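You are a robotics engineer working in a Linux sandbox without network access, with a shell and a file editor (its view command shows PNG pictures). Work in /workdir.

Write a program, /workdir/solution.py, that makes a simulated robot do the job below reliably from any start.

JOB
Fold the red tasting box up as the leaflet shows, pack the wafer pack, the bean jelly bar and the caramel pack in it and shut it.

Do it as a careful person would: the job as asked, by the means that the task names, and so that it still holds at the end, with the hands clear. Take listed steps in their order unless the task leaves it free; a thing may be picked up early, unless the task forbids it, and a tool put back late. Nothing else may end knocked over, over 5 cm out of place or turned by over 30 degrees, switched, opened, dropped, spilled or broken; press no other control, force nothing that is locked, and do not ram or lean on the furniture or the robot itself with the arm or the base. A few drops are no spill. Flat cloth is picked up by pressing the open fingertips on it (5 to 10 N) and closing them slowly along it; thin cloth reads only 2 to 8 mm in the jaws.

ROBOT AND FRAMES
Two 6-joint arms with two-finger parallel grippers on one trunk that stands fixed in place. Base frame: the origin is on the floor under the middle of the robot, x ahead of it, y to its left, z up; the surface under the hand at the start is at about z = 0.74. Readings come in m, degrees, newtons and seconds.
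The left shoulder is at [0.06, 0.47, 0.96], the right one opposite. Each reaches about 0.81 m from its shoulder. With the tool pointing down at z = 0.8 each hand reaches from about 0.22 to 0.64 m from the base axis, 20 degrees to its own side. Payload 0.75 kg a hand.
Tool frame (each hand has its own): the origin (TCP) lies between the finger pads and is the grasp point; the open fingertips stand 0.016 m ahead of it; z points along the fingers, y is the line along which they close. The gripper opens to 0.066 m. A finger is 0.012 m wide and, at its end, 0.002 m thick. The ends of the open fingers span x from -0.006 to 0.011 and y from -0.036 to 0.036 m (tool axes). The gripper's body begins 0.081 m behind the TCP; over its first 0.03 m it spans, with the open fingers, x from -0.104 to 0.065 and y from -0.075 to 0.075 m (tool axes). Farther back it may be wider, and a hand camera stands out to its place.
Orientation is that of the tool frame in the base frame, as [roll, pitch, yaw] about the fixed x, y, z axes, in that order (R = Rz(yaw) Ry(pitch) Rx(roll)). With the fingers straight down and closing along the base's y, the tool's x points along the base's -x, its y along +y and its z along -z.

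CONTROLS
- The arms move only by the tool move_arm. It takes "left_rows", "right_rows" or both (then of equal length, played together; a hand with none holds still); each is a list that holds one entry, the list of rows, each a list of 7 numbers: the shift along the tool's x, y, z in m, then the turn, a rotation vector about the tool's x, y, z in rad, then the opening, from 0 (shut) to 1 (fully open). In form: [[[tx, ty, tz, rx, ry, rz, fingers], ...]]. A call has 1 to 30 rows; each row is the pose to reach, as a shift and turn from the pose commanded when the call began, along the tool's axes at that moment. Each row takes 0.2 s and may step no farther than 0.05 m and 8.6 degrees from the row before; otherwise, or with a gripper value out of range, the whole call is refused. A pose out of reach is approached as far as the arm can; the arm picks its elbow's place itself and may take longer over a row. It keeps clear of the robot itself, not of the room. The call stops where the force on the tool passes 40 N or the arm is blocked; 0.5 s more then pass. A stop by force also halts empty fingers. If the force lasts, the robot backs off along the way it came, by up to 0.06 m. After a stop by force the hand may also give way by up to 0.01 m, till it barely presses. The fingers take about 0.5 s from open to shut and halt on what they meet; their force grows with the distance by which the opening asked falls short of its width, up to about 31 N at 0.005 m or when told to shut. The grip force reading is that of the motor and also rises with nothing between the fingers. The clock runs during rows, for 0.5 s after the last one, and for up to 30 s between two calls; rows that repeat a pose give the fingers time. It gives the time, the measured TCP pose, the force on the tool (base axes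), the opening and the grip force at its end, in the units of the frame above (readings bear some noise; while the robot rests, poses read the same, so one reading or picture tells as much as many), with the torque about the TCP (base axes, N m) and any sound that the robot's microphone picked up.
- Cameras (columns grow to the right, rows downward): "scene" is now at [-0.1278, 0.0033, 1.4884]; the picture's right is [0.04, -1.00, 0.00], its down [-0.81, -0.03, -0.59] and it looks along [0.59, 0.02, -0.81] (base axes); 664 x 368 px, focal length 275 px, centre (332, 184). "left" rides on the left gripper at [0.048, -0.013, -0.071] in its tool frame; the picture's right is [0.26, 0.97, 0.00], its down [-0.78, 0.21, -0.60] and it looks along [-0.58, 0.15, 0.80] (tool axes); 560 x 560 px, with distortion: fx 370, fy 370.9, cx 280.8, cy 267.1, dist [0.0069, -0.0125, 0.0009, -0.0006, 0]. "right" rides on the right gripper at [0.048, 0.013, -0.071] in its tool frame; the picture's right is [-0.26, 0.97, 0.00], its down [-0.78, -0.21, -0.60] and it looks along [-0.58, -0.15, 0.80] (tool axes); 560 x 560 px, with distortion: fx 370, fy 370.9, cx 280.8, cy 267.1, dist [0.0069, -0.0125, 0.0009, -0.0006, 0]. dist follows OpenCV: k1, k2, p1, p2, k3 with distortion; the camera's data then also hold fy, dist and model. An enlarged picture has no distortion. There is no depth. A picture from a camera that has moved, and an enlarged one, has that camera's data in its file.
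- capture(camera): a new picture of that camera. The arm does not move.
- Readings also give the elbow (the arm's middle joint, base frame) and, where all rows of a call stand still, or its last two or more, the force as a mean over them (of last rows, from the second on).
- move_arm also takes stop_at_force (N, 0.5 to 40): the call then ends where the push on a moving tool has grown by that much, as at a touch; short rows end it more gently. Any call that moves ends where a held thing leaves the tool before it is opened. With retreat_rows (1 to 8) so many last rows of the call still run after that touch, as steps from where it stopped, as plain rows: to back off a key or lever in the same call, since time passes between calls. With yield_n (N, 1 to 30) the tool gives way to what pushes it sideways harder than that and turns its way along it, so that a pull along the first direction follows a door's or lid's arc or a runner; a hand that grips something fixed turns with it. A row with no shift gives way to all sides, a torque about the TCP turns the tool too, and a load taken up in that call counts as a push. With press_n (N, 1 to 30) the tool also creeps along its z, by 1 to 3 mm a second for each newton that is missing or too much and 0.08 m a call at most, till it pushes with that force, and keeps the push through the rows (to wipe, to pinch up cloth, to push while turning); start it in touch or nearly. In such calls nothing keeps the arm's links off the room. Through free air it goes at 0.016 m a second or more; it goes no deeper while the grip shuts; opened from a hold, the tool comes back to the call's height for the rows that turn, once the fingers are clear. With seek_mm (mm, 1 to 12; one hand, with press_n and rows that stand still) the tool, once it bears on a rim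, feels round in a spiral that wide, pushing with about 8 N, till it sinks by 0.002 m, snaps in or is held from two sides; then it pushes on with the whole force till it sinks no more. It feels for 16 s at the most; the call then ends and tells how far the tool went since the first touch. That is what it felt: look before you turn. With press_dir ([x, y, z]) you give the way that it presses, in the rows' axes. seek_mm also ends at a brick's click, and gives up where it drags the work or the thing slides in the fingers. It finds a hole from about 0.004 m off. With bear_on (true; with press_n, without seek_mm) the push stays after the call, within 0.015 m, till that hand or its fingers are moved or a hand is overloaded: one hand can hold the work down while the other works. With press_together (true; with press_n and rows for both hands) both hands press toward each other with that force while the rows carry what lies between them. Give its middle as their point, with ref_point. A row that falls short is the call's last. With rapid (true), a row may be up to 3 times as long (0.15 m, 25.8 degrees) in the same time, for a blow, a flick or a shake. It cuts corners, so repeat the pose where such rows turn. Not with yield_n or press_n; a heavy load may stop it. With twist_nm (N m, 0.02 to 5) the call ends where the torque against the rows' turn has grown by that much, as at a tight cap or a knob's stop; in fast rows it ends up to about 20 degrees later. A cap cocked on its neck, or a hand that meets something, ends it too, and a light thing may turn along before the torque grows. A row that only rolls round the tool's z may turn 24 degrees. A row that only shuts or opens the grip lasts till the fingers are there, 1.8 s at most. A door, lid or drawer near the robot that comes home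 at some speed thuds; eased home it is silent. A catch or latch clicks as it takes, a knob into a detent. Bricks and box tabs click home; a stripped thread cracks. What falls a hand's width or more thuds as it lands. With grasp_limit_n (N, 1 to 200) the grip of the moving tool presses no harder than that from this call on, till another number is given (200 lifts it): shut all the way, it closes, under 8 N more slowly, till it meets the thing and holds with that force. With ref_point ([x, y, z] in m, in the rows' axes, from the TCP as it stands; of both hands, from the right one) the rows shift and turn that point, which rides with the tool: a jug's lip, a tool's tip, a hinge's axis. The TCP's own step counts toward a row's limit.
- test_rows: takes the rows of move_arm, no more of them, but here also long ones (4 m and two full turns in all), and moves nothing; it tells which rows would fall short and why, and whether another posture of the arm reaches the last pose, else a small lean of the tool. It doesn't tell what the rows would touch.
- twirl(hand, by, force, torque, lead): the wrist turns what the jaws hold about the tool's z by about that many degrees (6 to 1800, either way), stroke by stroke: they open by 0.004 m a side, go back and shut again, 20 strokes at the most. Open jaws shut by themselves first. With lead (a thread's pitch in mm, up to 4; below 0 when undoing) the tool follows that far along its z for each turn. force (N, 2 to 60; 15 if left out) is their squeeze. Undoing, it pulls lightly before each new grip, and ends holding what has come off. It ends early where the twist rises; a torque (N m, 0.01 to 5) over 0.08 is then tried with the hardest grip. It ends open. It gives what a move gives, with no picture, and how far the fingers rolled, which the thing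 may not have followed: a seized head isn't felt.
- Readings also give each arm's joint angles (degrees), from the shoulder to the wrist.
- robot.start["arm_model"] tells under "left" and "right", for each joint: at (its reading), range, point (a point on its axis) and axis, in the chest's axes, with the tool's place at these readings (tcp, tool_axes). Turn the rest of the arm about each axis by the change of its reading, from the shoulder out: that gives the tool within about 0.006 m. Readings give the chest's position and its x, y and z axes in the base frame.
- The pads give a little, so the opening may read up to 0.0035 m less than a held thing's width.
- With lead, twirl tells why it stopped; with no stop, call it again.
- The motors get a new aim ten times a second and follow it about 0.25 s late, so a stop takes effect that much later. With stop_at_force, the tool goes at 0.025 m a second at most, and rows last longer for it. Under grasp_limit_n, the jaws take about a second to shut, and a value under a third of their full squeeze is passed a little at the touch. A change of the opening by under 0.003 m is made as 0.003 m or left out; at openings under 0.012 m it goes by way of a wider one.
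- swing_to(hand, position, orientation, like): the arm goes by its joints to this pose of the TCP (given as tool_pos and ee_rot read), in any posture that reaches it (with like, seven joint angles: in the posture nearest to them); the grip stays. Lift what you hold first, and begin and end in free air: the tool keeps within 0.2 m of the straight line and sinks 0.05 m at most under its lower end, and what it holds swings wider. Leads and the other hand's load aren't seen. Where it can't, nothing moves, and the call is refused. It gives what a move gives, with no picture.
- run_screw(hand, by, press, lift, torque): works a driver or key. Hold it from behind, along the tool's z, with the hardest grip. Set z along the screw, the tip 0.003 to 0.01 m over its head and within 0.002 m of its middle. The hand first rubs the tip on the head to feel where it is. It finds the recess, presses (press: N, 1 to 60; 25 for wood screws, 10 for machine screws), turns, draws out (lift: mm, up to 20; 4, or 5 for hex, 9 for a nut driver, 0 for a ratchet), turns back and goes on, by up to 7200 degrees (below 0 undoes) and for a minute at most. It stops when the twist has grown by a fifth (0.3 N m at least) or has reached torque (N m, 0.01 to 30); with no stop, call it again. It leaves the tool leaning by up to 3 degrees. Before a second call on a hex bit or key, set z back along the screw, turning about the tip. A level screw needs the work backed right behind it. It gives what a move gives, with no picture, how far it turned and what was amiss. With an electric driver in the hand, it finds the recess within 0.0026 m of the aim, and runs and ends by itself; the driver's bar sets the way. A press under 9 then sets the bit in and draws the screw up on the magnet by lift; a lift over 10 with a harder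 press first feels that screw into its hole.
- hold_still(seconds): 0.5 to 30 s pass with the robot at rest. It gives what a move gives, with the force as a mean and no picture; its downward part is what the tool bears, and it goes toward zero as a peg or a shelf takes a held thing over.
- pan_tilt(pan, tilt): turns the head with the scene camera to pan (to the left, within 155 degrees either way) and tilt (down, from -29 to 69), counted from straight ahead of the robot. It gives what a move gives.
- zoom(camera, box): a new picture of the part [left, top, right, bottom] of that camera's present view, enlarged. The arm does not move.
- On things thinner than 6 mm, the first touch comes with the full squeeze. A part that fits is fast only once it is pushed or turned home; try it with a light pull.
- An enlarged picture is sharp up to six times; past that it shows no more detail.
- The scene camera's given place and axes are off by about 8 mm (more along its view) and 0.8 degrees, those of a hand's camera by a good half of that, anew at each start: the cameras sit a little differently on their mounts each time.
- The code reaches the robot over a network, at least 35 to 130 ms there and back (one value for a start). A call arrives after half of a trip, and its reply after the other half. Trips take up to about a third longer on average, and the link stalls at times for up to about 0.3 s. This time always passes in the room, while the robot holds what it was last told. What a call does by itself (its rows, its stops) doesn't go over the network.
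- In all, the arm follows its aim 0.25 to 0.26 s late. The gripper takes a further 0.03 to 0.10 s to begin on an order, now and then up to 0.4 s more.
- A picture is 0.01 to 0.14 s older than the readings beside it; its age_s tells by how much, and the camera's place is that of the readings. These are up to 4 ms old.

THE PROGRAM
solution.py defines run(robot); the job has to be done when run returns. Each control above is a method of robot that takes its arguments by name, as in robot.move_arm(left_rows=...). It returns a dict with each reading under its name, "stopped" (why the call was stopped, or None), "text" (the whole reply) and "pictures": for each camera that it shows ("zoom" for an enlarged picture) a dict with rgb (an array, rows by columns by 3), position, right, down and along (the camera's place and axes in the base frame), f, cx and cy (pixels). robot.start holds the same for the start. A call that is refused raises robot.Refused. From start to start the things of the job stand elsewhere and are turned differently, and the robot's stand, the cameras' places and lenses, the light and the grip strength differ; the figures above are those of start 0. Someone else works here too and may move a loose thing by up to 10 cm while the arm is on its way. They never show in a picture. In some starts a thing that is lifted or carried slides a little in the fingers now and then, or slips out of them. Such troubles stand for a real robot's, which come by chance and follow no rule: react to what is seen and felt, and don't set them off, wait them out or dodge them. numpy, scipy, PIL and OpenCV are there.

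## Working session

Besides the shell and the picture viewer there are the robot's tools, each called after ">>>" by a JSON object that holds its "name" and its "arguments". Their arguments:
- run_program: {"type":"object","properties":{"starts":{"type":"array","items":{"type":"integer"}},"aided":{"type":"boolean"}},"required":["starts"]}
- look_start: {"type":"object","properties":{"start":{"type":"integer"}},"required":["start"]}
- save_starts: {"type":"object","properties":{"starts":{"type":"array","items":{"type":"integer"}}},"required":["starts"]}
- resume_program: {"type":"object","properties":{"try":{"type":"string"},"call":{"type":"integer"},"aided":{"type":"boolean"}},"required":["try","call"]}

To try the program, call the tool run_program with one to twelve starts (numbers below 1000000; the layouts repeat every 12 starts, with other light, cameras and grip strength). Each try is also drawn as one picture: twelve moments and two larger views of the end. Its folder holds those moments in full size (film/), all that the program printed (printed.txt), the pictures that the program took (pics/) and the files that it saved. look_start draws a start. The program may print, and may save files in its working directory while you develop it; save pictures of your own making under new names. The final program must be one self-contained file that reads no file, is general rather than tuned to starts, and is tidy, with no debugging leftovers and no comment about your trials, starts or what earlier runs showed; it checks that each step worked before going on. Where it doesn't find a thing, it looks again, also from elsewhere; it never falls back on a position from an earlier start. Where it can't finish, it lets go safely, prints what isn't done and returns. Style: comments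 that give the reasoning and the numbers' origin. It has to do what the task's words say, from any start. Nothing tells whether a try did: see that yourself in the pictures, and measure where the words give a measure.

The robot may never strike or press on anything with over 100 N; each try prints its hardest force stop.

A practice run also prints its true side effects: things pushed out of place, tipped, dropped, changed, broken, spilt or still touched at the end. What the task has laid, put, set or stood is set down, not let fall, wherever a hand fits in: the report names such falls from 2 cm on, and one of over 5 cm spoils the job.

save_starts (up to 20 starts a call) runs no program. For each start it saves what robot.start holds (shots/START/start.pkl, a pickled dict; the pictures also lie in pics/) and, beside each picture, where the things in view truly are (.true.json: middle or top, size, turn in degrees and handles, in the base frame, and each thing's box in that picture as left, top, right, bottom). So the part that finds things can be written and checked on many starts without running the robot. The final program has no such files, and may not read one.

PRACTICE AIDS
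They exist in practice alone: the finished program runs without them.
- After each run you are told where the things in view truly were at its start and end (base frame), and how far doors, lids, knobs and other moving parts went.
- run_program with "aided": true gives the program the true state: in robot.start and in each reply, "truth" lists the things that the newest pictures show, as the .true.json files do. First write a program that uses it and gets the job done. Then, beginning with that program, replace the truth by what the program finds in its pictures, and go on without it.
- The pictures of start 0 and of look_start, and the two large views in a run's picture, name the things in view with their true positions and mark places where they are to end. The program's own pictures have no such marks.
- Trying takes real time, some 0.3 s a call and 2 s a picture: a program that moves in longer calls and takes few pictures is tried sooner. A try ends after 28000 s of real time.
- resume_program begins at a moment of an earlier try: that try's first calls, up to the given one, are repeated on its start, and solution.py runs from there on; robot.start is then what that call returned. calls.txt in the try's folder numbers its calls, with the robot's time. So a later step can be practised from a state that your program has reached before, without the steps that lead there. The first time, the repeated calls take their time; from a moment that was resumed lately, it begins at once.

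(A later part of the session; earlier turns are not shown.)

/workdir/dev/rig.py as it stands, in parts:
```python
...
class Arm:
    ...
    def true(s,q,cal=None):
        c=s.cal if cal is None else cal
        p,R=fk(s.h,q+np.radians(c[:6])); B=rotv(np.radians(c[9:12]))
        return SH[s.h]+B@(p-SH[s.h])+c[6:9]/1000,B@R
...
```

```bash
cd /workdir; cat dev/lid.py dev/e8.py dev/e2.py dev/c5.py; cat cal2.py cal3.py cal4.py dv.py
```

```text
import copy
def tilted(b,deg,**ang):
    t=copy.deepcopy(b); c=b.at(0,-82,-1.5); T=rotv(b.R[:,0]*np.radians(deg)); t.R=T@b.R; t.p=c+T@(b.p-c); t.ang.update(ang); return t
class Tip(Way):
    def __init__(s,J,sign,u=0):
        s.box=J.box; s.sign=sign; s.u=u
        Way.__init__(s,'right',[s.at(0,0.04,0.04),s.at(0,0.04),s.at(20),s.at(45)],tag=(sign,))
    def at(s,deg,w=0.0,back=0.0):
        b=tilted(s.box,deg); up=b.R[:,2]
        return b.at(s.u,-78,32)+back*up,frame(-up,s.sign*b.R[:,1]),w/GAP
def clear(w,name,boxes):
    out=9
    for A,b in zip(w.parts(),boxes):
        F=b.frames(); G=card_gaps(A,{k:F[k] for k in('lid','flap','near_w','far_w') if k!=name}); k=min(G,key=G.get)
        if G[k]<out: out=G[k]; who=k
    return round(out*1000),who
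def wing_ways(J,name,top,leans):
    s=1 if name=='far_w' else -1; states=[{name:x} for x in(J.box.ang[name],45,90,top)]
    return [Pinch(J,'left',name,(s*116,262-8),(-s*np.sin(t),-np.cos(t)),sign,0,states,w=0.06,back=0.04) for t in np.radians(leans) for sign in(1,-1)]
def pinch_lid_parts(J,deg=35,top=128):
    g=J.g; flat=J.box; T=J.choose([Tip(J,sg) for sg in(1,-1)]); J.enter(T); h='left'
    g.move({'right':[T.keys[1]]}); g.move({'right':[T.at(0)]},grasp_limit_n=200); g.arm['right'].width=0.13; g.show('right','grip')
    g.move({'right':[(*T.at(x),-3*Z) for x in np.linspace(0,deg,8)[1:]]}); g.show('right','tilt')
    g.zoom_at(J.cam,flat.at(0,60,60),0.33); print([ (t['name'],t['centre'],t.get('tilt'),t.get('now')) for t in g.last['truth'] if t['name'] in('red tasting box','red tasting box lid','red tasting box back wall','red tasting box lid flap')])
    J.box=tilted(flat,deg,back=-2,lid=-1)
    for name in('near_w','far_w'):
        S=J.choose(wing_ways(J,name,top,(15,))); J.enter(S); st=S.states
        g.move({h:[S.keys[1]]}); g.show(h,'in'); g.move({h:[S.at(st[0])]},grasp_limit_n=200); g.arm[h].width=0.05; g.show(h,'shut')
        for a,c in zip(st,st[1:]): g.move({h:[S.at(x) for x in steps(a,c)]},turn=8); g.show(h,c)
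        g.call('hold_still',seconds=5); end={name:0.6*(top-12)}
        g.move({h:[S.at(x) for x in steps(st[-1],end)]},turn=8); g.arm[h].width=None
        g.move({h:[S.at(end,0.035),S.at(end,0.035,0.04),S.at(end,0.035,0.09)]}); g.show(h,'off'); flat.ang.update(end); J.box.ang.update(end); g.swing(h,[0.33,0.47,1.05],DOWN)
    def flap(sign,d,x,w=0.0,back=0.0):
        k=min(1,d/8); R,p=tilted(flat,d,back=-2*k,lid=-1*k,flap=x).frames()['flap']; z=-R[:,1]
        return p+R@[0,0.318,0]-back*z,frame(z,sign*R[:,2]),w/GAP
    path=[(deg,0),(20,30),(8,60),(0,90),(0,top)]
    S=J.choose([Way(h,[flap(sg,deg,0,0.06,0.04),flap(sg,deg,0,0.06)]+[flap(sg,*x) for x in path],sign=sg) for sg in(1,-1)]); J.enter(S)
    g.move({h:[S.keys[1]]}); g.move({h:[S.keys[2]]},grasp_limit_n=200); g.arm[h].width=0.05; g.show(h,'shut')
    for a,c in zip(np.array(path),np.array(path[1:])):
        xs=np.linspace(a,c,5)[1:]; g.move({h:[flap(S.sign,*x) for x in xs],'right':[T.at(x[0]) for x in xs]},turn=8); g.show(h,c)
    g.call('hold_still',seconds=5); rest=0.6*(top-12)
    g.move({h:[flap(S.sign,0,x) for x in np.linspace(top,rest,6)[1:]]},turn=8); g.arm[h].width=None
    g.move({h:[flap(S.sign,0,rest,0.035),flap(S.sign,0,rest,0.035,0.04)]}); g.show(h,'off'); flat.ang['flap']=rest; J.box=flat
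    g.arm['right'].width=None; g.move({'right':[(*T.at(0),0*Z),T.at(0,0.04),T.at(0,0.04,0.04)]})
def overbend(J,name,top,dwell=10):
    b=J.box; U,V=b.R[:,0],b.R[:,1]; states=[{name:x} for x in(100,130,top)]; avoid=standing(J,{})
    s={'near_w':-1,'far_w':1,'flap':0}[name]
    ways=pads(J,'left',name,(225,245) if s else (0,),(0,8) if s else (0,),V if s else U,states)
    S,H,_=J.pair(ways,holds(J,'right',[(0,40),(0,20),(0,0)],-V,avoid=avoid)); J.tell(S); J.tell(H)
    way=turn_up(J,S,H,states); J.g.call('hold_still',seconds=dwell); J.g.show(S.h,'dwell')
    ease(J,S,H,way); unpress(J,H)
def raise_back(J):
    g=J.g; h='left'; states=[{'near_w':90,'back':x} for x in(0,45,90)]
    ways=[Pinch(J,h,'near_w',(-120,210),(np.cos(t),-np.sin(t)),sign,abs(t-0.7)*10,states,w=0.04,back=0.04) for t in np.radians((30,40,50)) for sign in(1,-1)]
    S,H,_=J.pair(ways,holds(J,'right',[(0,-40),(35,-40)],-J.box.R[:,1],w=0.02,leans=(0,10,20),avoid=standing(J,{}))); J.tell(S); J.tell(H)
    J.enter(H,S); press(J,H,10)
    g.move({h:[S.keys[1]]}); g.move({h:[S.at(states[0])]},grasp_limit_n=200); g.arm[h].width=0.05; g.show(h,'shut')
    for a,c in zip(states,states[1:]): g.move({h:[S.at(x) for x in steps(a,c,6)]},turn=8); g.show(h,c)
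    g.call('hold_still',seconds=10); end={'near_w':90,'back':50}
    g.move({h:[S.at(x) for x in steps(states[-1],end,6)]},turn=8); g.arm[h].width=None
    g.move({h:[S.at(end,0.035),S.at(end,0.035,0.05)]}); g.show(h,'off'); unpress(J,H)
class Shut(Way):
    def __init__(s,J,sign,lean,states):
        s.box=b=J.box; a=np.radians(lean); s.R=frame(-Z*np.cos(a)-b.R[:,1]*np.sin(a),sign*b.R[:,0]); s.tag=(sign,lean); s.sign=sign
        first=s.at(states[0],12)
        Way.__init__(s,'left',[(first[0]+Z*0.03,*first[1:]),first]+[s.at(x) for x in states],lean/10)
    def at(s,ang,out=0,w=0.05):
        F,p=s.box.frames(**ang)['lid']; e,m=F[:,1],F[:,2]; slope=ang['back']+ang['lid']; C=p+F@[0,0.2836,-T2]; V=s.box.R[:,1]
        down,away=(s.R[:,2],V) if slope<70 else (-e,-m)
        tip=C+down*np.interp(slope,(100,150),(0.02,0.085))+away*0.015; P=SHEETS['lid']@F.T+p
        for i in range(6): tip=tip-away*(gap_to(hand_parts(*tipped(tip,s.R,w)[:2],w)['f+'],P)-T2)
        return tipped(tip+away*out/1000,s.R,w)
def vblock(b,sign,lid,flap,out=0,a=11,r=23):
    ang=dict(back=90,lid=lid,flap=flap); A=b.at(0,283.6-a,-1.5,'lid',**ang); L=b.at(0,283.6+r,-1.5,'flap',**ang)
    y=unit(A-L); z=np.cross(y,b.R[:,0]); z=-z*np.sign(z[2]); w=np.linalg.norm(A-L)
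    return tipped((A+L)/2-z*out/1000,frame(z,sign*y),w)
def shut(J):
    g=J.g; b=J.box; h='left'; st=[dict(back=x,lid=y) for x,y in((b.ang['back'],b.ang['lid']),(70,2),(90,8),(90,28),(90,45),(90,63))]
    rims=[]; V=b.R[:,1]; rest=b.ang['flap']
    for sg in(1,-1):
        R=frame(V-Z,sg*V); tip=b.at(0,-77,52.5); rims.append(Way('right',[tipped(tip+Z*0.01,R),tipped(tip,R)],sign=sg,tag=sg))
    S,H,_=J.pair([Shut(J,sg,40,st) for sg in(-1,)],rims); J.tell(S); J.tell(H); J.enter(H,S); press(J,H,12); g.show('right','rim')
    g.move({h:[S.keys[1]]})
    for a,c in zip(st,st[1:]): g.move({h:[S.at(x) for x in steps(a,c,5)]})
    g.show(h,'half'); p,R,_=H.keys[1]; vb=lambda *a,**k: vblock(b,H.sign,*a,**k)
    g.move({'right':[(p,R,0,0*Z),(p-R[:,2]*0.03,R,0),(p-R[:,2]*0.03-V*0.02+Z*0.05,R,0.3),vb(62,rest,out=30),vb(62,rest,out=8),vb(65,rest)]},turn=5); g.show('right','vblock')
    R=frame(-Z*np.cos(0.45)-V*np.sin(0.45),S.sign*b.R[:,0]); tip=b.at(0,82,51)
    B=Way(h,[tipped(tip+Z*0.012,R,0.05),tipped(tip,R,0.05)]); p=S.at(st[-1],15)
    g.move({h:[p,(p[0]+V*0.06,R,p[2]),B.keys[0]]}); g.settle(h); press(J,B,14); g.show(h,'rear')
    g.arm['right'].at=-H.sign
    for lid,flap,N in((66,rest+12,1.5),(68,95,3),(70,110,5),(74,110,5),(77,108,5),(79,104,4)):
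        g.move({'right':[(*vb(lid,flap),N*V)]*2},turn=4); g.show('right',(lid,flap))
    g.arm['right'].at=H.sign; R=frame(V-1.7*Z,H.sign*V)
    for lid,N in((80,1),(85,3),(90,5),(91,9)):
        g.move({'right':[(*tipped(b.at(0,269,-1.5,'lid',back=90,lid=lid),R,0.012 if lid<82 else 0,H.sign),-N*Z)]*2},turn=4); g.show('right',lid)
    g.call('hold_still',seconds=15); g.show(h,'dwell'); unpress(J,B); J.park(h)
    p,R=g.arm['right'].goal
    for dz in(0,10,60): g.move({'right':[(p+Z*dz/1000,R,0,0*Z)]}); g.show('right',dz)
    for i in range(2): g.call('hold_still',seconds=30); g.call('capture',camera='scene'); g.show('right','wait')
def run(robot):
    J=resumed(robot,near=89,far=89,near_b=85,near_f=90,far_b=85,far_f=90,front=90,rim=81,inner=98,near_w=92,far_w=92); g=J.g
    try:
        if DRY: J.box.ang.update(flap=69)
        raise_back(J); see(J)
        if DRY: J.box.ang.update(back=41,flap=69)
        shut(J); see(J)
    finally: g.save()
def run(robot):
    g=Rig(robot); cam=robot.start['pictures']['scene']; rng=np.random.default_rng(1)
    T={t['name']:t for t in robot.start['truth']}; b=T['red tasting box']; c=np.array(b['centre']); B=rz(np.radians(b['yaw']))
    home={'left':[0.33,0.50,1.0],'right':[0.30,-0.45,1.0]}
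    for h in HANDS: g.swing(h,home[h],DOWN)
    g.zoom_at(cam,c+B@[0,0.07,0],0.31)
    for h,sg in (('right',-1),('left',1)):
        qs=[]
        while len(qs)<18:
            q=np.radians([rng.uniform(-75,-20)*sg,rng.uniform(-10,50),rng.uniform(40,120),rng.uniform(-70,70),rng.uniform(25,100),rng.uniform(-170,170)])
            p,R=fk(h,q)
            if not(0.82<p[2]<0.97 and R[2,2]<-0.7 and p[0]<0.53): continue
            cp=p+R@[0.048,-0.013*sg,-0.071]; d=R@unit([-0.36,0.1*sg,0.93]); 
            if d[2]>-0.7: continue
            hit=B.T@(cp+d*(0.742-cp[2])/d[2]-c)
            if abs(hit[0])<0.09 and -0.13<hit[1]<0.25: qs.append(q)
        qs.sort(key=lambda q:q[5])
        for q in qs:
            try: g.swing(h,*fk(h,q),like=like(h,q))
            except robot.Refused as e: print(e); continue
            g.call('hold_still',seconds=0.5); g.call('capture',camera=h)
        g.swing(h,home[h],DOWN)
    g.save()
CAL={'left':[-0.72, 0.24, -0.3, 1.45, 0.29, -1.12, 1.64, 0.32, 0.23, -0.03, -0.1, -0.02, 2.59, 3.42, -2.89, 0.25, -0.11, -0.08],
'right':[-0.19, 0.7, -0.29, 1.3, -1.72, 0.39, -6.89, -2.85, -1.16, 0.37, -0.69, -0.01, -0.59, -0.75, -2.34, 0.17, -0.34, 0.02]}
exec(open('dv.py').read())
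from scipy.optimize import least_squares
from scipy import ndimage as ndi
S=4; M=np.zeros((800*S,500*S),'u1'); O=np.array([250,330])
for n,(a,b,c,poly) in PANELS.items(): cv2.fillPoly(M,[np.round(((np.array(poly)+O)*S-0.5)*16).astype('i4')],1,shift=4)
for sg in(1,-1): cv2.fillPoly(M,[np.round((np.array([(32*sg,-72.7),(69*sg,-72.7),(69*sg,-77.7),(32*sg,-77.7)])+O)*S).astype('i4')],0)
sd=((ndi.distance_transform_edt(1-M)-ndi.distance_transform_edt(M))/S).astype('f4')
def rays(cam,px):
    K=np.array([[cam.fx,0,cam.cx-0.5],[0,cam.fy,cam.cy-0.5],[0,0,1]])
    xy=cv2.undistortPoints(px[:,None].astype('f8'),K,None if cam.dist is None else np.array(cam.dist,float))[:,0]
    return np.c_[xy,np.ones(len(xy))]
out=[]
for st,yaw,c in ((0,1.94,(0.473,-0.003)),(5,-6.1,(0.399,0.015)),(11,-0.5,(0.374,0.034))):
  R0=rz(np.radians(yaw)); p0=np.array([*c,0.7415])
  log=pickle.load(open(f'runs/004_start{st}/log.pkl','rb'))
  caps=[(i,l) for i,l in enumerate(log) if l[1]=='capture']
  fs=sorted(glob.glob(f'runs/004_start{st}/pics/*_[lr]*.png'))[2:]
  for f,(i,l) in zip(fs,caps):
    cam=Cam(loadpic(f)); im=cv2.GaussianBlur(cam.rgb.astype('f4'),(0,0),0.8); h=f.split('_')[-1][:-4]
    red=(im[...,0]-im[...,1])/(im.sum(2)+20); lev=np.median(red[red>0.15]); m=(red>0.42*lev).astype('u1')
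    dark=cv2.morphologyEx(((im.max(2)<75)&(m==0)).astype('u1'),cv2.MORPH_OPEN,np.ones((9,9))); dark=cv2.dilate(dark,np.ones((15,15)))
    cs,_=cv2.findContours(m,cv2.RETR_LIST,cv2.CHAIN_APPROX_NONE); px=np.vstack([c[:,0] for c in cs if len(c)>60])
    px=px[(dark[px[:,1],px[:,0]]==0)&(px.min(1)>3)&(px.max(1)<556)].astype(float)
    gy,gx=np.mgrid[4:560:8,4:560:8]; gp=np.c_[gx.ravel(),gy.ravel()]; gp=gp[(dark[gp[:,1],gp[:,0]]==0)]; lab=m[gp[:,1],gp[:,0]]*2.0-1
    r=log[i-1][3]; tp=np.array(r[h+'_tool_pos']); tR=Rot.from_euler('xyz',r[h+'_ee_rot'],degrees=True).as_matrix()
    E=rays(cam,px); G=rays(cam,gp)
    def look(x,ry_):
        D=rotv(x[3:]); p=tp+x[:3]+D@(cam.p-tp); d=ry_@(D@cam.R).T; t=(0.743-p[2])/np.minimum(d[:,2],-0.05)
        q=((p+d*t[:,None])-p0)@R0
        return ndi.map_coordinates(sd,[(q[:,1]*1000+O[1])*S-0.5,(q[:,0]*1000+O[0])*S-0.5],order=1,mode='nearest').astype('f8')*0.37/np.abs(t)
    def jac(fn):
        return lambda x: np.column_stack([(fn(x+d)-fn(x-d))/2/d.sum() for d in np.diag([2e-4]*3+[1e-3]*3)])
    coarse=lambda x: np.r_[np.maximum(look(x,G)*lab,0),x[:3]*200,x[3:]*60]
    res=lambda x: np.r_[look(x,E),x[:3]*30,x[3:]*6]
    x=least_squares(coarse,np.zeros(6),jac(coarse),loss='cauchy',f_scale=15,x_scale=[.01]*3+[.05]*3).x
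    for sc in (5,1.5): s=least_squares(res,x,jac(res),loss='cauchy',f_scale=sc,x_scale=[.01]*3+[.05]*3); x=s.x
    e=res(x); J=jac(res)(x)*(abs(e)<2)[:,None]; H=J.T@J/20
    D=rotv(x[3:]); out.append(dict(st=st,h=h,f=f,q=joints(r,h),qc=ik(h,*log[i-1][2][h],joints(r,h)),tp=tp,tR=tR,x=x,H=H,cp=cam.p,cR=cam.R,med=np.median(abs(e))))
    if st==0: print(st,h,np.round(np.degrees(joints(r,h))),'dp',np.round(x[:3]*1000,1),'drot',np.round(np.degrees(x[3:]),1),'med',np.round(np.median(abs(e)),2),'sd',np.round(np.sqrt(np.diag(np.linalg.inv(H)))[:3].max()*1000,1))
pickle.dump(out,open('cal2.pkl','wb'))
exec(open('dv.py').read())
from scipy.optimize import least_squares
np.set_printoptions(precision=1)
out=[o for o in pickle.load(open('cal2.pkl','rb')) if o['med']<1.2 and np.linalg.norm(o['x'][:3])<0.06]
def grav(h,q):
    p,R,pts,ax=chain(h,q); wr=pts[3]; el=pts[2]
    ms=[(0.8,(SH[h]+el)/2,2),(0.7,(el+wr)/2,3),(0.9,wr+0.09*R[:,2]-0.01*R[:,0],6)]
    return np.array([sum(ax[j]@np.cross(c-pts[j],[0,0,-9.81*m]) for m,c,k in ms if j<k) for j in range(6)])
for mode in ('off','off+cam','off+cam+grav','off+cam+grav+base','off+cam+grav+base+gain'):
  print('==',mode)
  for st in (0,5,11):
    for h in HANDS:
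        D=[o for o in out if o['st']==st and o['h']==h]
        for o in D: o['g']=grav(h,o['q'])
        pri=np.r_[[3]*6,[4 if 'cam' in mode else 1e-3]*3,[.5 if 'cam' in mode else 1e-3]*3,np.array([1e-3,.3,.5,2,2,1e-3])*(1 if 'grav' in mode else 1e-3),[3 if 'base' in mode else .5]*3,[.5 if 'base' in mode else .1]*3,[1 if 'gain' in mode else 1e-3]*6]
        def errs(y):
            y=y*pri; E=[]
            for o in D:
                p0,R0=fk(h,o['q']); p,R=fk(h,o['q']+np.radians(y[:6]+y[12:18]*o['g']+y[24:30]*o['q']))
                B=rotv(np.radians(y[21:24])); p=SH[h]+B@(p-SH[h])+y[18:21]/1000; R=B@R
                Dm=R@rotv(np.radians(y[9:12]))@R0.T
                cp=o['tp']+(p-p0)+R@R0.T@(o['cp']-o['tp'])+R@y[6:9]/1000
                E.append(np.r_[cp-Dm@(o['cp']-o['tp'])-o['tp'],logr(Dm)]-o['x'])
            return np.array(E)
        def res(y):
            E=errs(y); return np.r_[(E[:,:3]/0.001).ravel(),(E[:,3:]/np.radians(0.3)).ravel(),y]
        s=least_squares(res,np.zeros(30),loss='soft_l1',f_scale=2); E=errs(s.x); y=s.x*pri
        print(st,h,len(D),'rms',np.sqrt((E[:,:3]**2).mean(0))*1000,np.degrees(np.sqrt((E[:,3:]**2).mean(0))),*( ('off',y[:6],'cam',y[6:12],'g',y[13:17].round(2).tolist(),'b',y[18:24]) if mode in('off+cam+grav','off+cam+grav+base') else ()),*(('gain',y[24:]) if 'gain' in mode else ()))
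exec(open('dv.py').read())
from scipy.optimize import least_squares
np.set_printoptions(precision=1)
out=[o for o in pickle.load(open('cal2.pkl','rb')) if o['med']<1.2 and np.linalg.norm(o['x'][:3])<0.06]
def grav(h,q):
    p,R,pts,ax=chain(h,q); wr=pts[3]; el=pts[2]
    ms=[(0.8,(SH[h]+el)/2,2),(0.7,(el+wr)/2,3),(0.9,wr+0.09*R[:,2]-0.01*R[:,0],6)]
    return np.array([sum(ax[j]@np.cross(c-pts[j],[0,0,-9.81*m]) for m,c,k in ms if j<k) for j in range(6)])
for mode in ('off+cam+base',):
  print('==',mode)
  for st in (0,5,11):
    for h in HANDS:
        D=[o for o in out if o['st']==st and o['h']==h]
        for o in D: o['g']=grav(h,o['q'])
        pri=np.r_[[3]*6,[4 if 'cam' in mode else 1e-3]*3,[.5 if 'cam' in mode else 1e-3]*3,np.array([1e-3,.3,.5,2,2,1e-3])*(1 if 'grav' in mode else 1e-3),[3 if 'base' in mode else .5]*3,[.5 if 'base' in mode else .1]*3,[1 if 'gain' in mode else 1e-3]*6]
        def errs(y):
            y=y*pri; E=[]
            for o in D:
                p0,R0=fk(h,o['q']); p,R=fk(h,o['q']+np.radians(y[:6]+y[12:18]*o['g']+y[24:30]*o['q']))
                B=rotv(np.radians(y[21:24])); p=SH[h]+B@(p-SH[h])+y[18:21]/1000; R=B@R
                Dm=R@rotv(np.radians(y[9:12]))@R0.T
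                cp=o['tp']+(p-p0)+R@R0.T@(o['cp']-o['tp'])+R@y[6:9]/1000
                E.append(np.r_[cp-Dm@(o['cp']-o['tp'])-o['tp'],logr(Dm)]-o['x'])
            return np.array(E)
        def res(y):
            E=errs(y); return np.r_[(E[:,:3]/0.001).ravel(),(E[:,3:]/np.radians(0.3)).ravel(),y]
        s=least_squares(res,np.zeros(30),loss='soft_l1',f_scale=2); E=errs(s.x); y=s.x*pri
        print(st,h,np.round(y[:6],2).tolist()+np.round(y[18:24],2).tolist()+np.round(y[6:12],2).tolist())
for _f in ('base','kin','model','rig'): exec(open(f'/workdir/dev/{_f}.py').read())
import glob, os
def loadpic(f):
    d=json.load(open(f[:-4]+'.json')); d['rgb']=cv2.imread(f)[...,::-1].copy(); return d
```

```bash
cd /workdir; ls runs | tail -60 | tr '\n' ' '; ls start0/pics shots/0 shots/0/pics; cat shots/0/pics/000_scene.json; python3 -c "
import json
d=json.load(open('shots/0/pics/000_scene.true.json'))
for t in d['things']: print({k:v for k,v in t.items() if k not in('box',)})
" | cut -c1-330
```

```text
002_start0 003_start0 004_start0 004_start11 004_start5 005_start5 006_start5 007_start5 008_start5 009_start5 010_start5 011_start5 012_start0 013_start5 014_start5 015_start5 016_start5 017_start5 018_start5 019_start5 020_start5 021_start5 022_start5 023_start5 024_start5 025_start5 026_start5 027_start5 028_start5 029_start5 030_start5 031_start5 032_start5 033_start5 034_start5 035_start5 036_start5 037_start5 038_start5 039_start5 040_start5 041_start5 042_start5 043_start5 044_start5 045_start5 046_start5 047_start5 048_start5 049_start5 050_start5 051_start5 shots/0:
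pics
start.pkl

shots/0/pics:
000_left.json
000_left.png
000_left.true.json
000_right.json
000_right.png
000_right.true.json
000_scene.json
000_scene.png
000_scene.true.json

start0/pics:
000_left.json
000_left.png
000_right.json
000_right.png
000_scene.json
000_scene.png
{"position": [-0.1278, 0.0033, 1.4884], "right": [0.0395, -0.9992, 0.0], "down": [-0.8079, -0.032, -0.5884], "along": [0.5879, 0.0233, -0.8086], "f": 275.1, "cx": 332.0, "cy": 184.0, "age_s": 0.027}{'name': 'red tasting box', 'centre': [0.473, -0.003, 0.741], 'size': [0.183, 0.163, 0.003], 'yaw': 2.0, 'tilt': 0, 'foot_top_z': [0.74, 0.743]}
{'name': 'wafer pack', 'centre': [0.492, -0.274, 0.75], 'size': [0.125, 0.046, 0.021], 'yaw': -8.0, 'tilt': 0, 'foot_top_z': [0.74, 0.761]}
{'name': 'red tasting box inside', 'top': [0.473, -0.001, 0.743], 'size': [0.156, 0.126], 'yaw': 2.0}
{'name': 'bean jelly bar', 'centre': [0.348, -0.263, 0.75], 'size': [0.11, 0.034, 0.02], 'yaw': 17.0, 'tilt': 0, 'foot_top_z': [0.74, 0.76]}
{'name': 'caramel pack', 'centre': [0.549, 0.433, 0.749], 'size': [0.085, 0.044, 0.019], 'yaw': -29.0, 'tilt': 0, 'foot_top_z': [0.74, 0.759]}
{'name': 'red tasting box left lid wing', 'centre': [0.36, 0.204, 0.741], 'handles': [[0.346, 0.215, 0.741]], 'moves': 'turns', 'axis': [-0.03, 1.0, 0.0], 'pivot': [0.379, 0.201, 0.741], 'now': 0.0, 'shut_open': [90.0, 0.0]}
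{'name': 'red tasting box left back ear', 'centre': [0.353, 0.099, 0.741], 'handles': [[0.363, 0.12, 0.741]], 'moves': 'turns', 'axis': [1.0, 0.03, 0.0], 'pivot': [0.353, 0.071, 0.741], 'now': 0.0, 'shut_open': [90.0, 0.0]}
{'name': 'red tasting box lid', 'centre': [0.466, 0.204, 0.741], 'moves': 'turns', 'axis': [1.0, 0.03, 0.0], 'pivot': [0.469, 0.127, 0.741], 'now': 0.0, 'shut_open': [90.0, 0.0]}
{'name': 'red tasting box back wall', 'centre': [0.469, 0.103, 0.741], 'moves': 'turns', 'axis': [1.0, 0.03, 0.0], 'pivot': [0.47, 0.078, 0.741], 'now': -0.0, 'shut_open': [90.0, 0.0]}
{'name': 'red tasting box lid flap', 'centre': [0.463, 0.3, 0.741], 'handles': [[0.463, 0.313, 0.741]], 'moves': 'turns', 'axis': [1.0, 0.03, 0.0], 'pivot': [0.464, 0.28, 0.741], 'now': 0.0, 'shut_open': [90.0, 0.0]}
{'name': 'red tasting box left side', 'centre': [0.356, -0.007, 0.741], 'moves': 'turns', 'axis': [-0.03, 1.0, 0.0], 'pivot': [0.381, -0.006, 0.741], 'now': 0.0, 'shut_open': [90.0, 0.0]}
{'name': 'red tasting box right lid wing', 'centre': [0.572, 0.21, 0.741], 'handles': [[0.586, 0.222, 0.741]], 'moves': 'turns', 'axis': [0.03, -1.0, 0.0], 'pivot': [0.553, 0.207, 0.741], 'now': 0.0, 'shut_open': [90.0, 0.0]}
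{'name': 'red tasting box right back ear', 'centre': [0.585, 0.106, 0.741], 'handles': [[0.58, 0.127, 0.741]], 'moves': 'turns', 'axis': [1.0, 0.03, 0.0], 'pivot': [0.587, 0.079, 0.741], 'now': 0.0, 'shut_open': [90.0, 0.0]}
{'name': 'red tasting box left front ear', 'centre': [0.36, -0.114, 0.741], 'handles': [[0.371, -0.137, 0.741]], 'moves': 'turns', 'axis': [-1.0, -0.03, 0.0], 'pivot': [0.358, -0.085, 0.741], 'now': -0.0, 'shut_open': [90.0, 0.0]}
{'name': 'red tasting box right side', 'centre': [0.589, 0.0, 0.741], 'moves': 'turns', 'axis': [0.03, -1.0, 0.0], 'pivot': [0.564, 0.0, 0.741], 'now': 0.0, 'shut_open': [90.0, 0.0]}
{'name': 'red tasting box inner wall', 'centre': [0.478, -0.165, 0.741], 'handles': [[0.478, -0.181, 0.741]], 'moves': 'turns', 'axis': [-1.0, -0.03, 0.0], 'pivot': [0.477, -0.141, 0.741], 'now': 0.0, 'shut_open': [90.0, 0.0]}
```

```bash
cd /workdir; cat mont.py; python3 mont.py /tmp/m.png 3 0.9 $(for i in 0 1 2 3 4 5 6 7 8 9 10 11; do echo shots/$i/pics/000_scene.png; done)
```

```text
import sys, cv2, numpy as np
# usage: mont.py out cols scale files...
out,cols,sc=sys.argv[1],int(sys.argv[2]),float(sys.argv[3])
ims=[]
for f in sys.argv[4:]:
    im=cv2.imread(f); im=cv2.resize(im,None,fx=sc,fy=sc,interpolation=cv2.INTER_AREA if sc<1 else cv2.INTER_CUBIC)
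    cv2.putText(im,f.split('/')[-1][:-4],(4,14),0,0.45,(0,255,255),1); ims.append(im)
H=max(i.shape[0] for i in ims); W=max(i.shape[1] for i in ims)
rows=(len(ims)+cols-1)//cols
M=np.zeros((rows*H,cols*W,3),np.uint8)
for k,i in enumerate(ims): M[k//cols*H:k//cols*H+i.shape[0],k%cols*W:k%cols*W+i.shape[1]]=i
cv2.imwrite(out,M)
```

View /tmp/m.png

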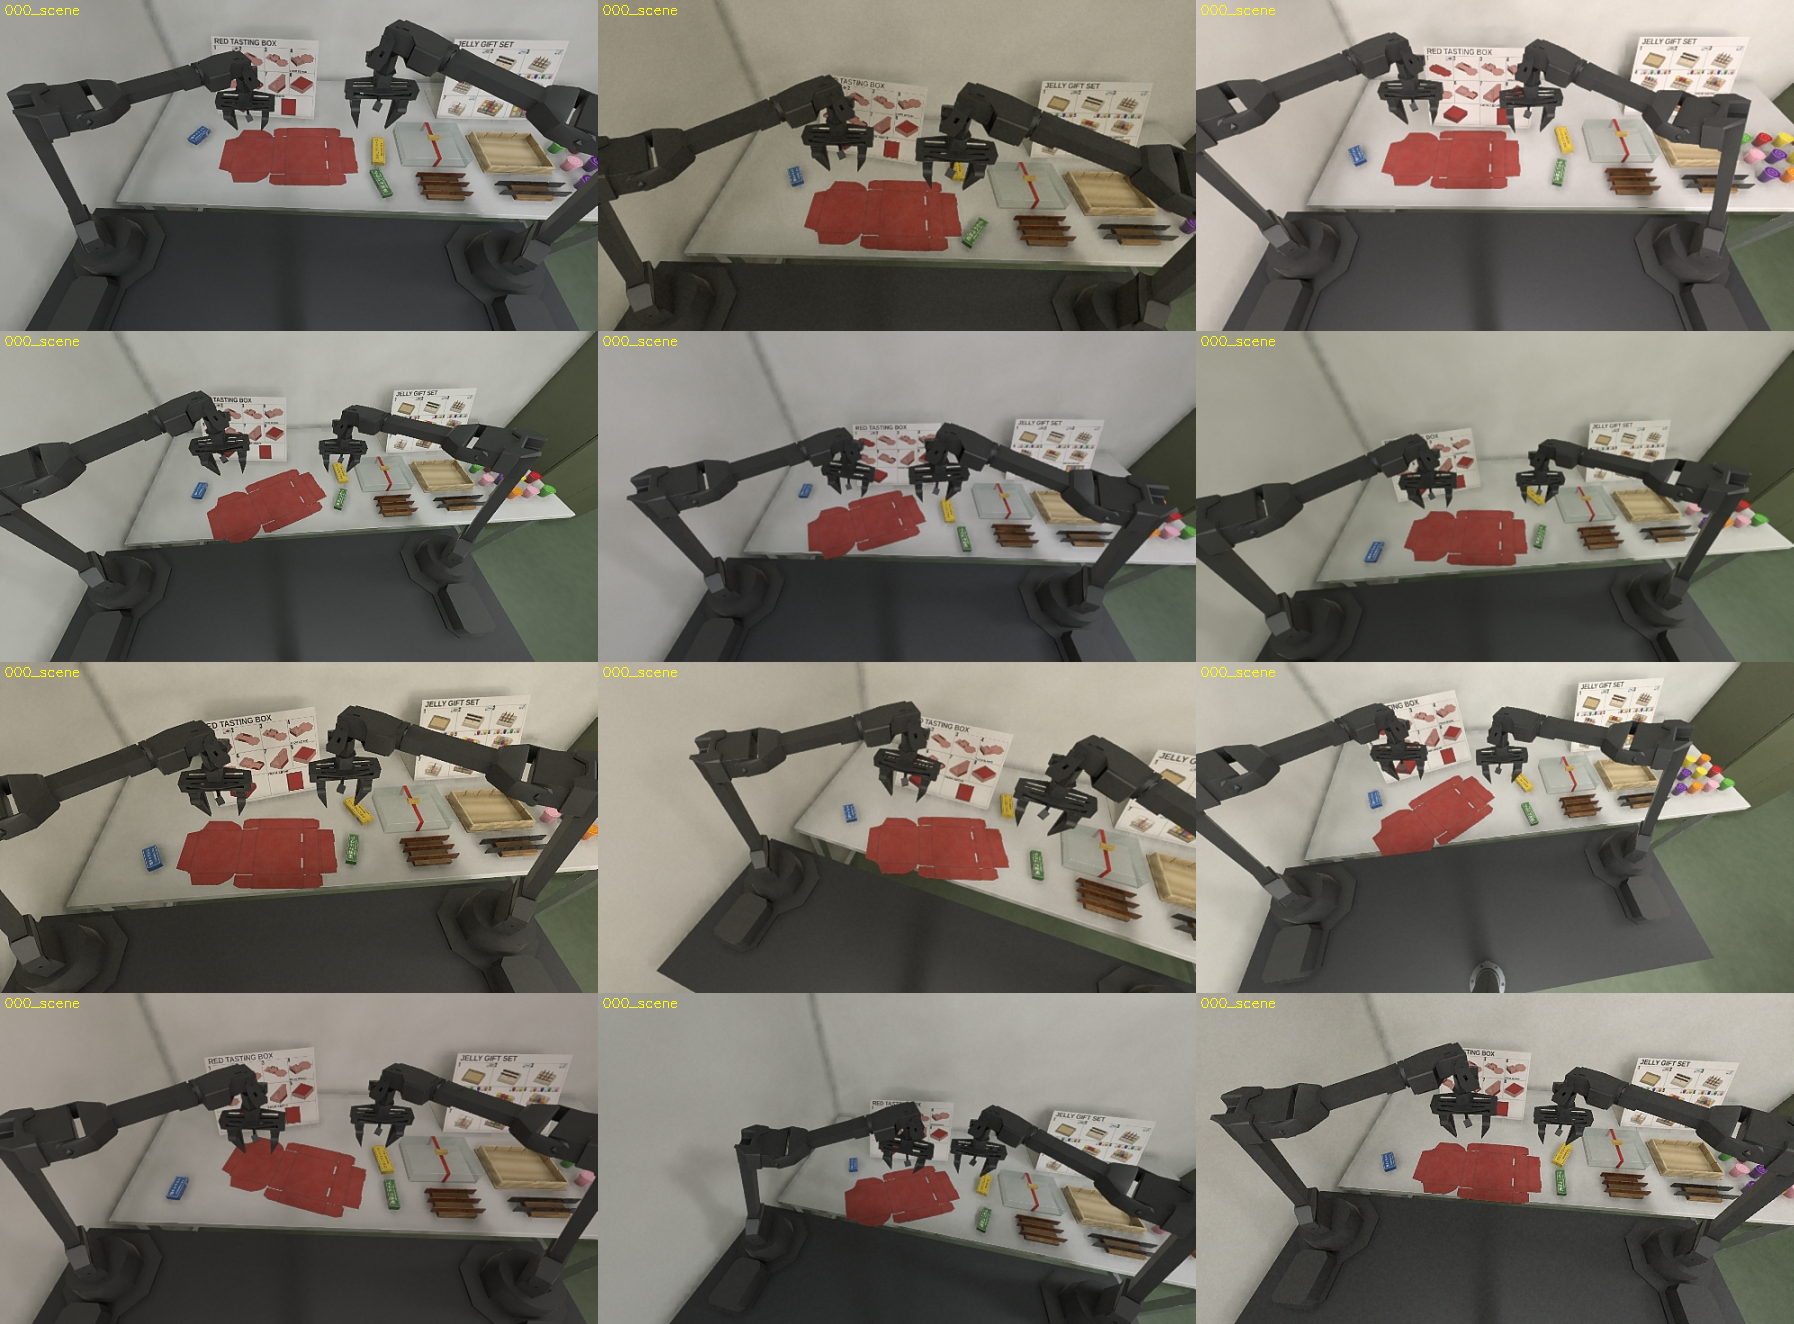

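```bash
cd /workdir; ls runs/0{33,34,35,36,39,40,42,46,47,50,51}_start5/pics/*zoom.png | tr '\n' ' '; python3 mont.py /tmp/m.png 3 0.95 runs/004_start0/pics/*zoom.png $(ls runs/033_start5/pics/*zoom.png | tail -1) $(ls runs/034_start5/pics/*zoom.png | head -2 | tail -1) $(ls runs/039_start5/pics/*zoom.png | tail -1) $(ls runs/040_start5/pics/*zoom.png | tail -2 | head -1) $(ls runs/042_start5/pics/*zoom.png | tail -1) $(ls runs/046_start5/pics/*zoom.png | tail -1) $(ls runs/051_start5/pics/*zoom.png | tail -2)
```

```text
runs/033_start5/pics/062_zoom.png runs/033_start5/pics/068_zoom.png runs/033_start5/pics/091_zoom.png runs/034_start5/pics/092_zoom.png runs/034_start5/pics/098_zoom.png runs/034_start5/pics/120_zoom.png runs/034_start5/pics/138_zoom.png runs/034_start5/pics/155_zoom.png runs/034_start5/pics/172_zoom.png runs/034_start5/pics/189_zoom.png runs/035_start5/pics/122_zoom.png runs/035_start5/pics/128_zoom.png runs/035_start5/pics/139_zoom.png runs/035_start5/pics/159_zoom.png runs/035_start5/pics/179_zoom.png runs/035_start5/pics/198_zoom.png runs/036_start5/pics/221_zoom.png runs/036_start5/pics/241_zoom.png runs/036_start5/pics/262_zoom.png runs/039_start5/pics/174_zoom.png runs/039_start5/pics/180_zoom.png runs/039_start5/pics/190_zoom.png runs/039_start5/pics/208_zoom.png runs/040_start5/pics/266_zoom.png runs/040_start5/pics/276_zoom.png runs/040_start5/pics/296_zoom.png runs/040_start5/pics/315_zoom.png runs/040_start5/pics/336_zoom.png runs/042_start5/pics/318_zoom.png runs/042_start5/pics/324_zoom.png runs/042_start5/pics/351_zoom.png runs/046_start5/pics/353_zoom.png runs/046_start5/pics/359_zoom.png runs/046_start5/pics/365_zoom.png runs/046_start5/pics/406_zoom.png runs/047_start5/pics/407_zoom.png runs/047_start5/pics/413_zoom.png runs/047_start5/pics/457_zoom.png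 runs/047_start5/pics/474_zoom.png runs/050_start5/pics/477_zoom.png runs/050_start5/pics/483_zoom.png runs/050_start5/pics/512_zoom.png runs/051_start5/pics/448_zoom.png runs/051_start5/pics/465_zoom.png runs/051_start5/pics/503_zoom.png 
```

View /tmp/m.png

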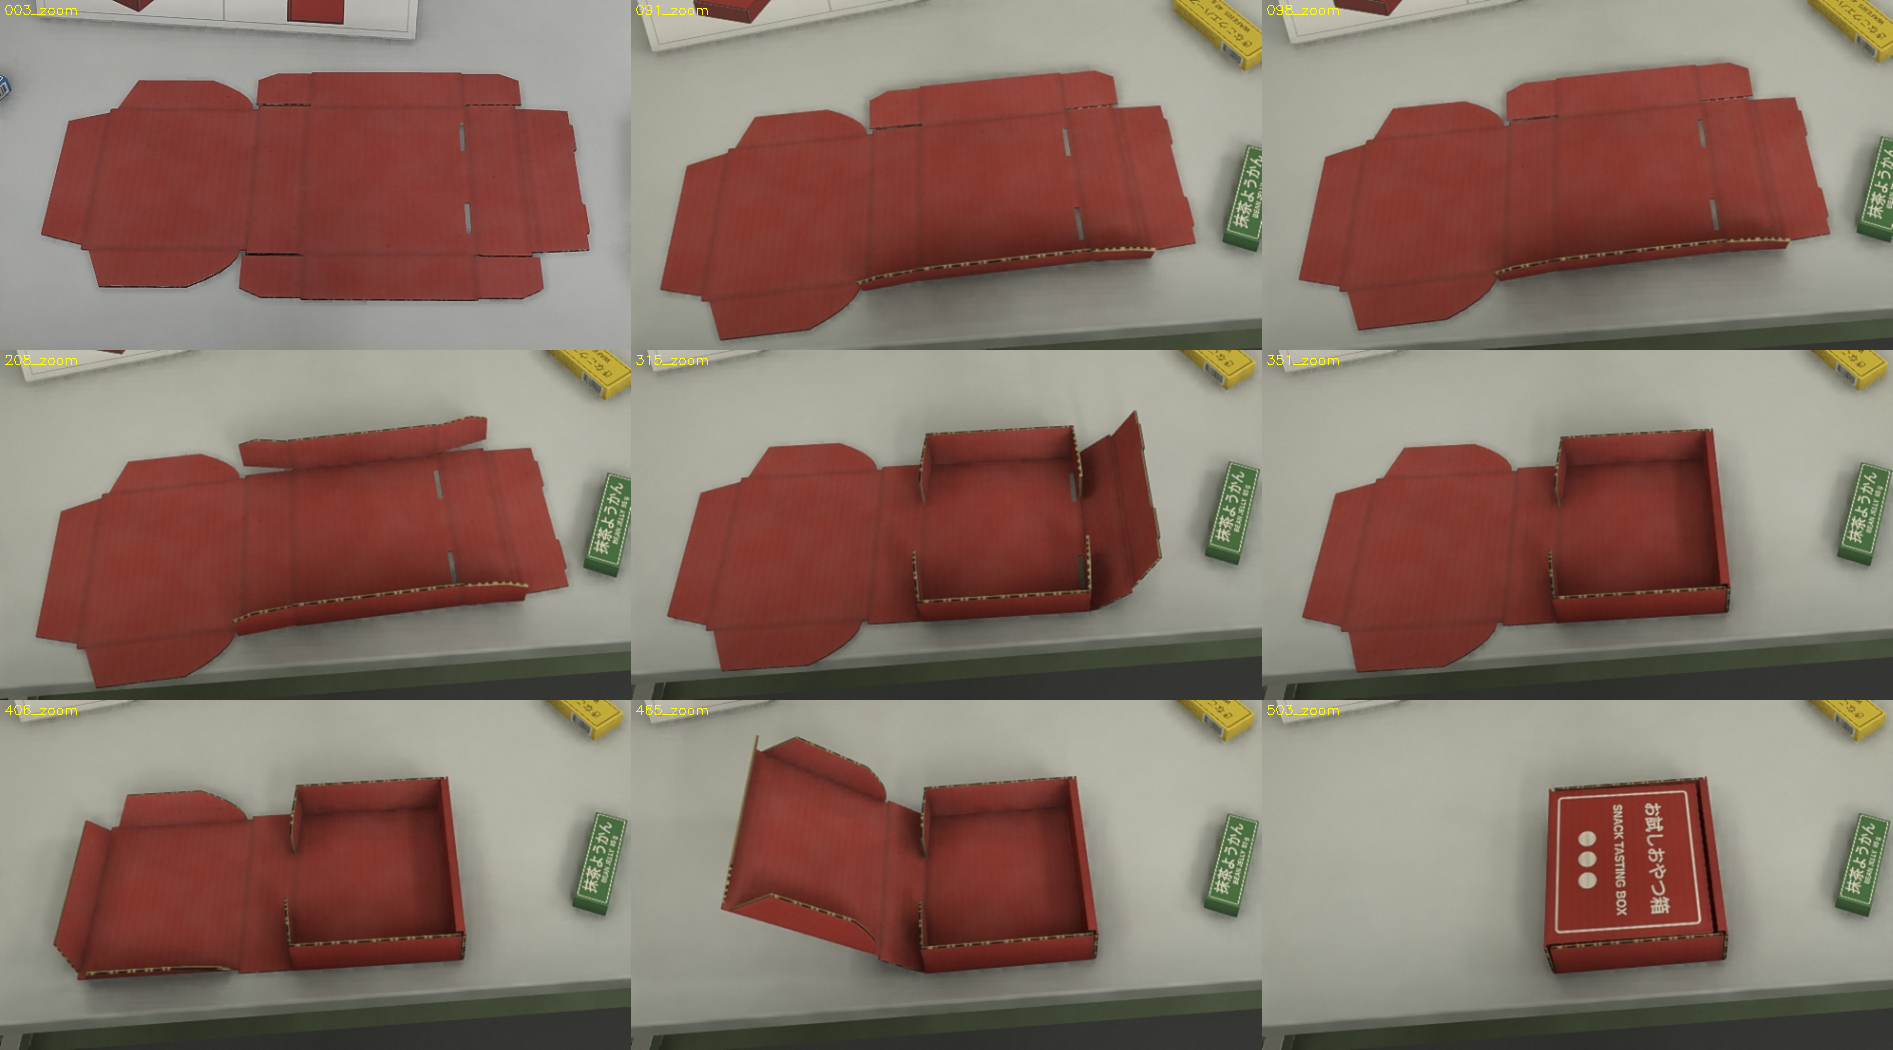

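```bash
cd /workdir; python3 - <<'E'
import json,glob,numpy as np
for s in range(12):
    T={}
    for f in glob.glob(f'shots/{s}/pics/*.true.json'):
        for t in json.load(open(f))['things']: T[t['name']]=t
    o=f'{s:2d}'
    for n,sh in (('red tasting box',None),('wafer pack',-.47),('bean jelly bar',-.47),('caramel pack',.47)):
        t=T.get(n)
        if t is None: o+=' | none'; continue
        c=t['centre']; o+=f" | {c[0]:.3f} {c[1]:+.3f} {t['yaw']:+3.0f}"
        if sh: o+=f" r{np.hypot(c[0]-.06,c[1]-sh):.2f} az{np.degrees(np.arctan2(c[1]-sh,c[0]-.06)):+3.0f}"
    print(o, t['foot_top_z'] if t else '')
    if s==5:
        for n,t in T.items():
            if 'tasting box' not in n or 'leaf' in n: print('   ',n,t.get('centre'),t.get('size'),t.get('yaw'))
E
grep -h PLAN runs/0{33,35,39,40,42,46,47,51}_start5/printed.txt | grep -v gap | cut -c1-110
```

```text
 0 | 0.473 -0.003  +2 | 0.492 -0.274  -8 r0.47 az+24 | 0.348 -0.263 +17 r0.35 az+36 | 0.549 +0.433 -29 r0.49 az -4 [0.74, 0.759]
 1 | 0.407 -0.027  -1 | 0.614 -0.233  -3 r0.60 az+23 | 0.329 -0.254 -39 r0.34 az+39 | 0.553 +0.384 +27 r0.50 az-10 [0.74, 0.759]
 2 | 0.452 +0.098  +0 | 0.537 -0.266  +5 r0.52 az+23 | 0.379 -0.227 -17 r0.40 az+37 | 0.451 +0.530 +34 r0.40 az +9 [0.74, 0.759]
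 3 | 0.426 +0.019 +23 | 0.552 -0.270  +4 r0.53 az+22 | 0.394 -0.242 -25 r0.40 az+34 | 0.487 +0.396 -10 r0.43 az-10 [0.74, 0.759]
 4 | 0.427 +0.090 +20 | 0.466 -0.214  +3 r0.48 az+32 | 0.321 -0.263  +3 r0.33 az+38 | 0.577 +0.488  +0 r0.52 az +2 [0.74, 0.759]
 5 | 0.399 +0.015  -6 | 0.604 -0.246 +32 r0.59 az+22 | 0.367 -0.227 -24 r0.39 az+38 | 0.348 +0.454  -6 r0.29 az -3 [0.74, 0.759]
    wafer pack [0.604, -0.246, 0.75] [0.125, 0.046, 0.021] 32.0
    bean jelly bar [0.367, -0.227, 0.75] [0.11, 0.034, 0.02] -24.0
    caramel pack [0.348, 0.454, 0.749] [0.085, 0.044, 0.019] -6.0
 6 | 0.391 +0.013  -5 | 0.537 -0.281 +23 r0.51 az+22 | 0.369 -0.228 -17 r0.39 az+38 | 0.390 +0.424 +25 r0.33 az -8 [0.74, 0.759]
 7 | 0.435 +0.021 +18 | 0.709 -0.142  +9 r0.73 az+27 | 0.450 -0.267  +6 r0.44 az+27 | 0.437 +0.456 +37 r0.38 az -2 [0.74, 0.759]
 8 | 0.419 +0.088 +32 | 0.517 -0.252 +23 r0.51 az+26 | 0.332 -0.246 +10 r0.35 az+39 | 0.497 +0.413 +17 r0.44 az -7 [0.74, 0.759]
 9 | 0.445 -0.009 -15 | 0.523 -0.274  +7 r0.50 az+23 | 0.370 -0.279  -1 r0.36 az+32 | 0.372 +0.453  -5 r0.31 az -3 [0.74, 0.759]
10 | 0.430 +0.036 +25 | 0.533 -0.280 -17 r0.51 az+22 | 0.342 -0.262 -19 r0.35 az+36 | 0.520 +0.376 +20 r0.47 az-12 [0.74, 0.759]
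11 | 0.374 +0.034  +0 | 0.477 -0.251 -28 r0.47 az+28 | 0.335 -0.228  -2 r0.37 az+41 | 0.373 +0.477 +28 r0.31 az +1 [0.74, 0.759]
PLAN left 15.5 (60, 30) z [ 0.2 -0.5 -0.8] x [ 0.2  0.9 -0.5]
PLAN right 3.9 (-20, -25, 10) z [ 0.   0.2 -1. ] x [0.  1.  0.2]
PLAN left 0.8  z [-0. -0. -1.] x [-1.  0.  0.]
PLAN right 1.0  z [-0. -0. -1.] x [-1.  0.  0.]
PLAN left 25.7 ((-138, 114.2), (np.float64(1.0), np.float64(0.0)), -1) z [ 0.1  0.  -1. ] x [-0.6  0.8 -0.1]
PLAN right 8.8 (0, -60, 40) z [-0.   0.6 -0.8] x [-0.   0.8  0.6]
PLAN left 2.8 ((138, 114.2), (np.float64(-1.0), np.float64(0.0)), -1) z [-0.1 -0.  -1. ] x [-0.5 -0.8  0.1]
PLAN right 5.8 (0, -40, 30) z [-0.   0.5 -0.9] x [-0.   0.9  0.5]
PLAN right 30.2 ((-138, -114.2), (np.float64(0.9902680687415704), np.float64(-0.13917310096006544)), 1) z [ 0.
PLAN left 6.2 (0, 40, 20) z [ 0.  -0.3 -0.9] x [ 0.  -0.9  0.3]
PLAN right 9.1 ((138, -114.2), (np.float64(-0.9902680687415704), np.float64(-0.13917310096006544)), 1) z [-0.2
PLAN left 6.2 (0, 40, 20) z [ 0.  -0.3 -0.9] x [ 0.  -0.9  0.3]
PLAN left 0.8  z [-0. -0. -1.] x [-1.  0.  0.]
PLAN right 1.1  z [-0. -0. -1.] x [-1.  0.  0.]
PLAN left 4.7 (45, 10) z [-0.1 -0.2 -1. ] x [-0.1  1.  -0.2]
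PLAN right 6.9 (-20, -25, 40) z [-0.   0.6 -0.8] x [-0.   0.8  0.6]
PLAN left 29.1 ((-138, 114.2), (np.float64(1.0), np.float64(0.0)), -1) z [ 0.1  0.  -1. ] x [-0.6  0.8 -0. ]
PLAN right 8.8 (0, -60, 40) z [-0.   0.6 -0.8] x [-0.   0.8  0.6]
PLAN left 2.2 ((138, 114.2), (np.float64(-1.0), np.float64(0.0)), -1) z [-0.1 -0.  -1. ] x [-0.5 -0.9  0. ]
PLAN right 5.8 (0, -40, 30) z [-0.   0.5 -0.9] x [-0.   0.9  0.5]
PLAN right 21.1 ((-138, -114.2), (np.float64(0.9902680687415704), np.float64(-0.13917310096006544)), 1) z [ 0.
PLAN left 16.6 (0, 40, 20) z [ 0.  -0.3 -0.9] x [ 0.1 -0.9  0.3]
PLAN left 0.5 ((-138, 0), (1, 0), 1) z [ 0.  0. -1.] x [-0.  1.  0.]
PLAN right 5.0 ((138, -114.2), (np.float64(-0.9902680687415704), np.float64(-0.13917310096006544)), 1) z [-0.1
PLAN left 6.9 (-30, 50, 0) z [-0. -0. -1.] x [-0. -1.  0.]
PLAN right 1.3 (0, 0) z [-0.  -0.3 -1. ] x [-1.  0. -0.]
PLAN left 9.3 (0, 65, 20) z [-0.  -0.3 -0.9] x [-0.  -0.9  0.3]
PLAN right 1.8  z [-0. -0. -1.] x [-1.  0.  0.]
PLAN left 8.1 (0, 65, 10) z [-0.  -0.2 -1. ] x [-0.  -1.   0.2]
PLAN right 1.8  z [-0. -0. -1.] x [-1.  0.  0.]
PLAN left 11.1 (0, 65, 20) z [-0.  -0.3 -0.9] x [-0.  -0.9  0.3]
PLAN right 2.8 (1,) z [ 0.   0.7 -0.7] x [-1.  0. -0.]
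PLAN left 4.6 ((-116, 254), (np.float64(0.25881904510252074), np.float64(-0.9659258262890683)), -1) z [-0.2 -0
PLAN left 4.1 ((116, 254), (np.float64(-0.25881904510252074), np.float64(-0.9659258262890683)), -1) z [ 0.2 -0
PLAN left 2.6  z [ 0.   0.6 -0.8] x [-1.  0.  0.]
PLAN left 3.1 (225, 0) z [ 0.1 -0.  -1. ] x [-0. -1.  0.]
PLAN right 1.9 (0, 40, 10, 180) z [ 0.   0.2 -1. ] x [-0.  -1.  -0.2]
PLAN left 2.5 (225, 0) z [-0.1  0.  -1. ] x [-0. -1.  0.]
PLAN right 1.9 (0, 40, 10, 180) z [ 0.   0.2 -1. ] x [-0.  -1.  -0.2]
PLAN left 0.7 (0, 0) z [-0.  -0.1 -1. ] x [-1.  0.  0.]
PLAN right 1.9 (0, 40, 10, 180) z [ 0.   0.2 -1. ] x [-0.  -1.  -0.2]
PLAN left 20.0 ((-120, 210), (np.float64(0.6427876096865394), np.float64(-0.766044443118978)), 1) z [ 0.   0.6
PLAN right 2.8 (35, -40, 0, 180) z [ 0.  0. -1.] x [-0. -1.  0.]
PLAN left 20.7 ((-120, 210), (np.float64(0.6427876096865394), np.float64(-0.766044443118978)), 1) z [ 0.   0.6
PLAN right 2.8 (35, -40, 0, 180) z [ 0.  0. -1.] x [-0. -1.  0.]
PLAN left 7.2 (-1, 40) z [ 0.  -0.6 -0.8] x [ 0.  -0.8  0.6]
PLAN right 2.1 1 z [-0.   0.7 -0.7] x [-1. -0. -0.]
```

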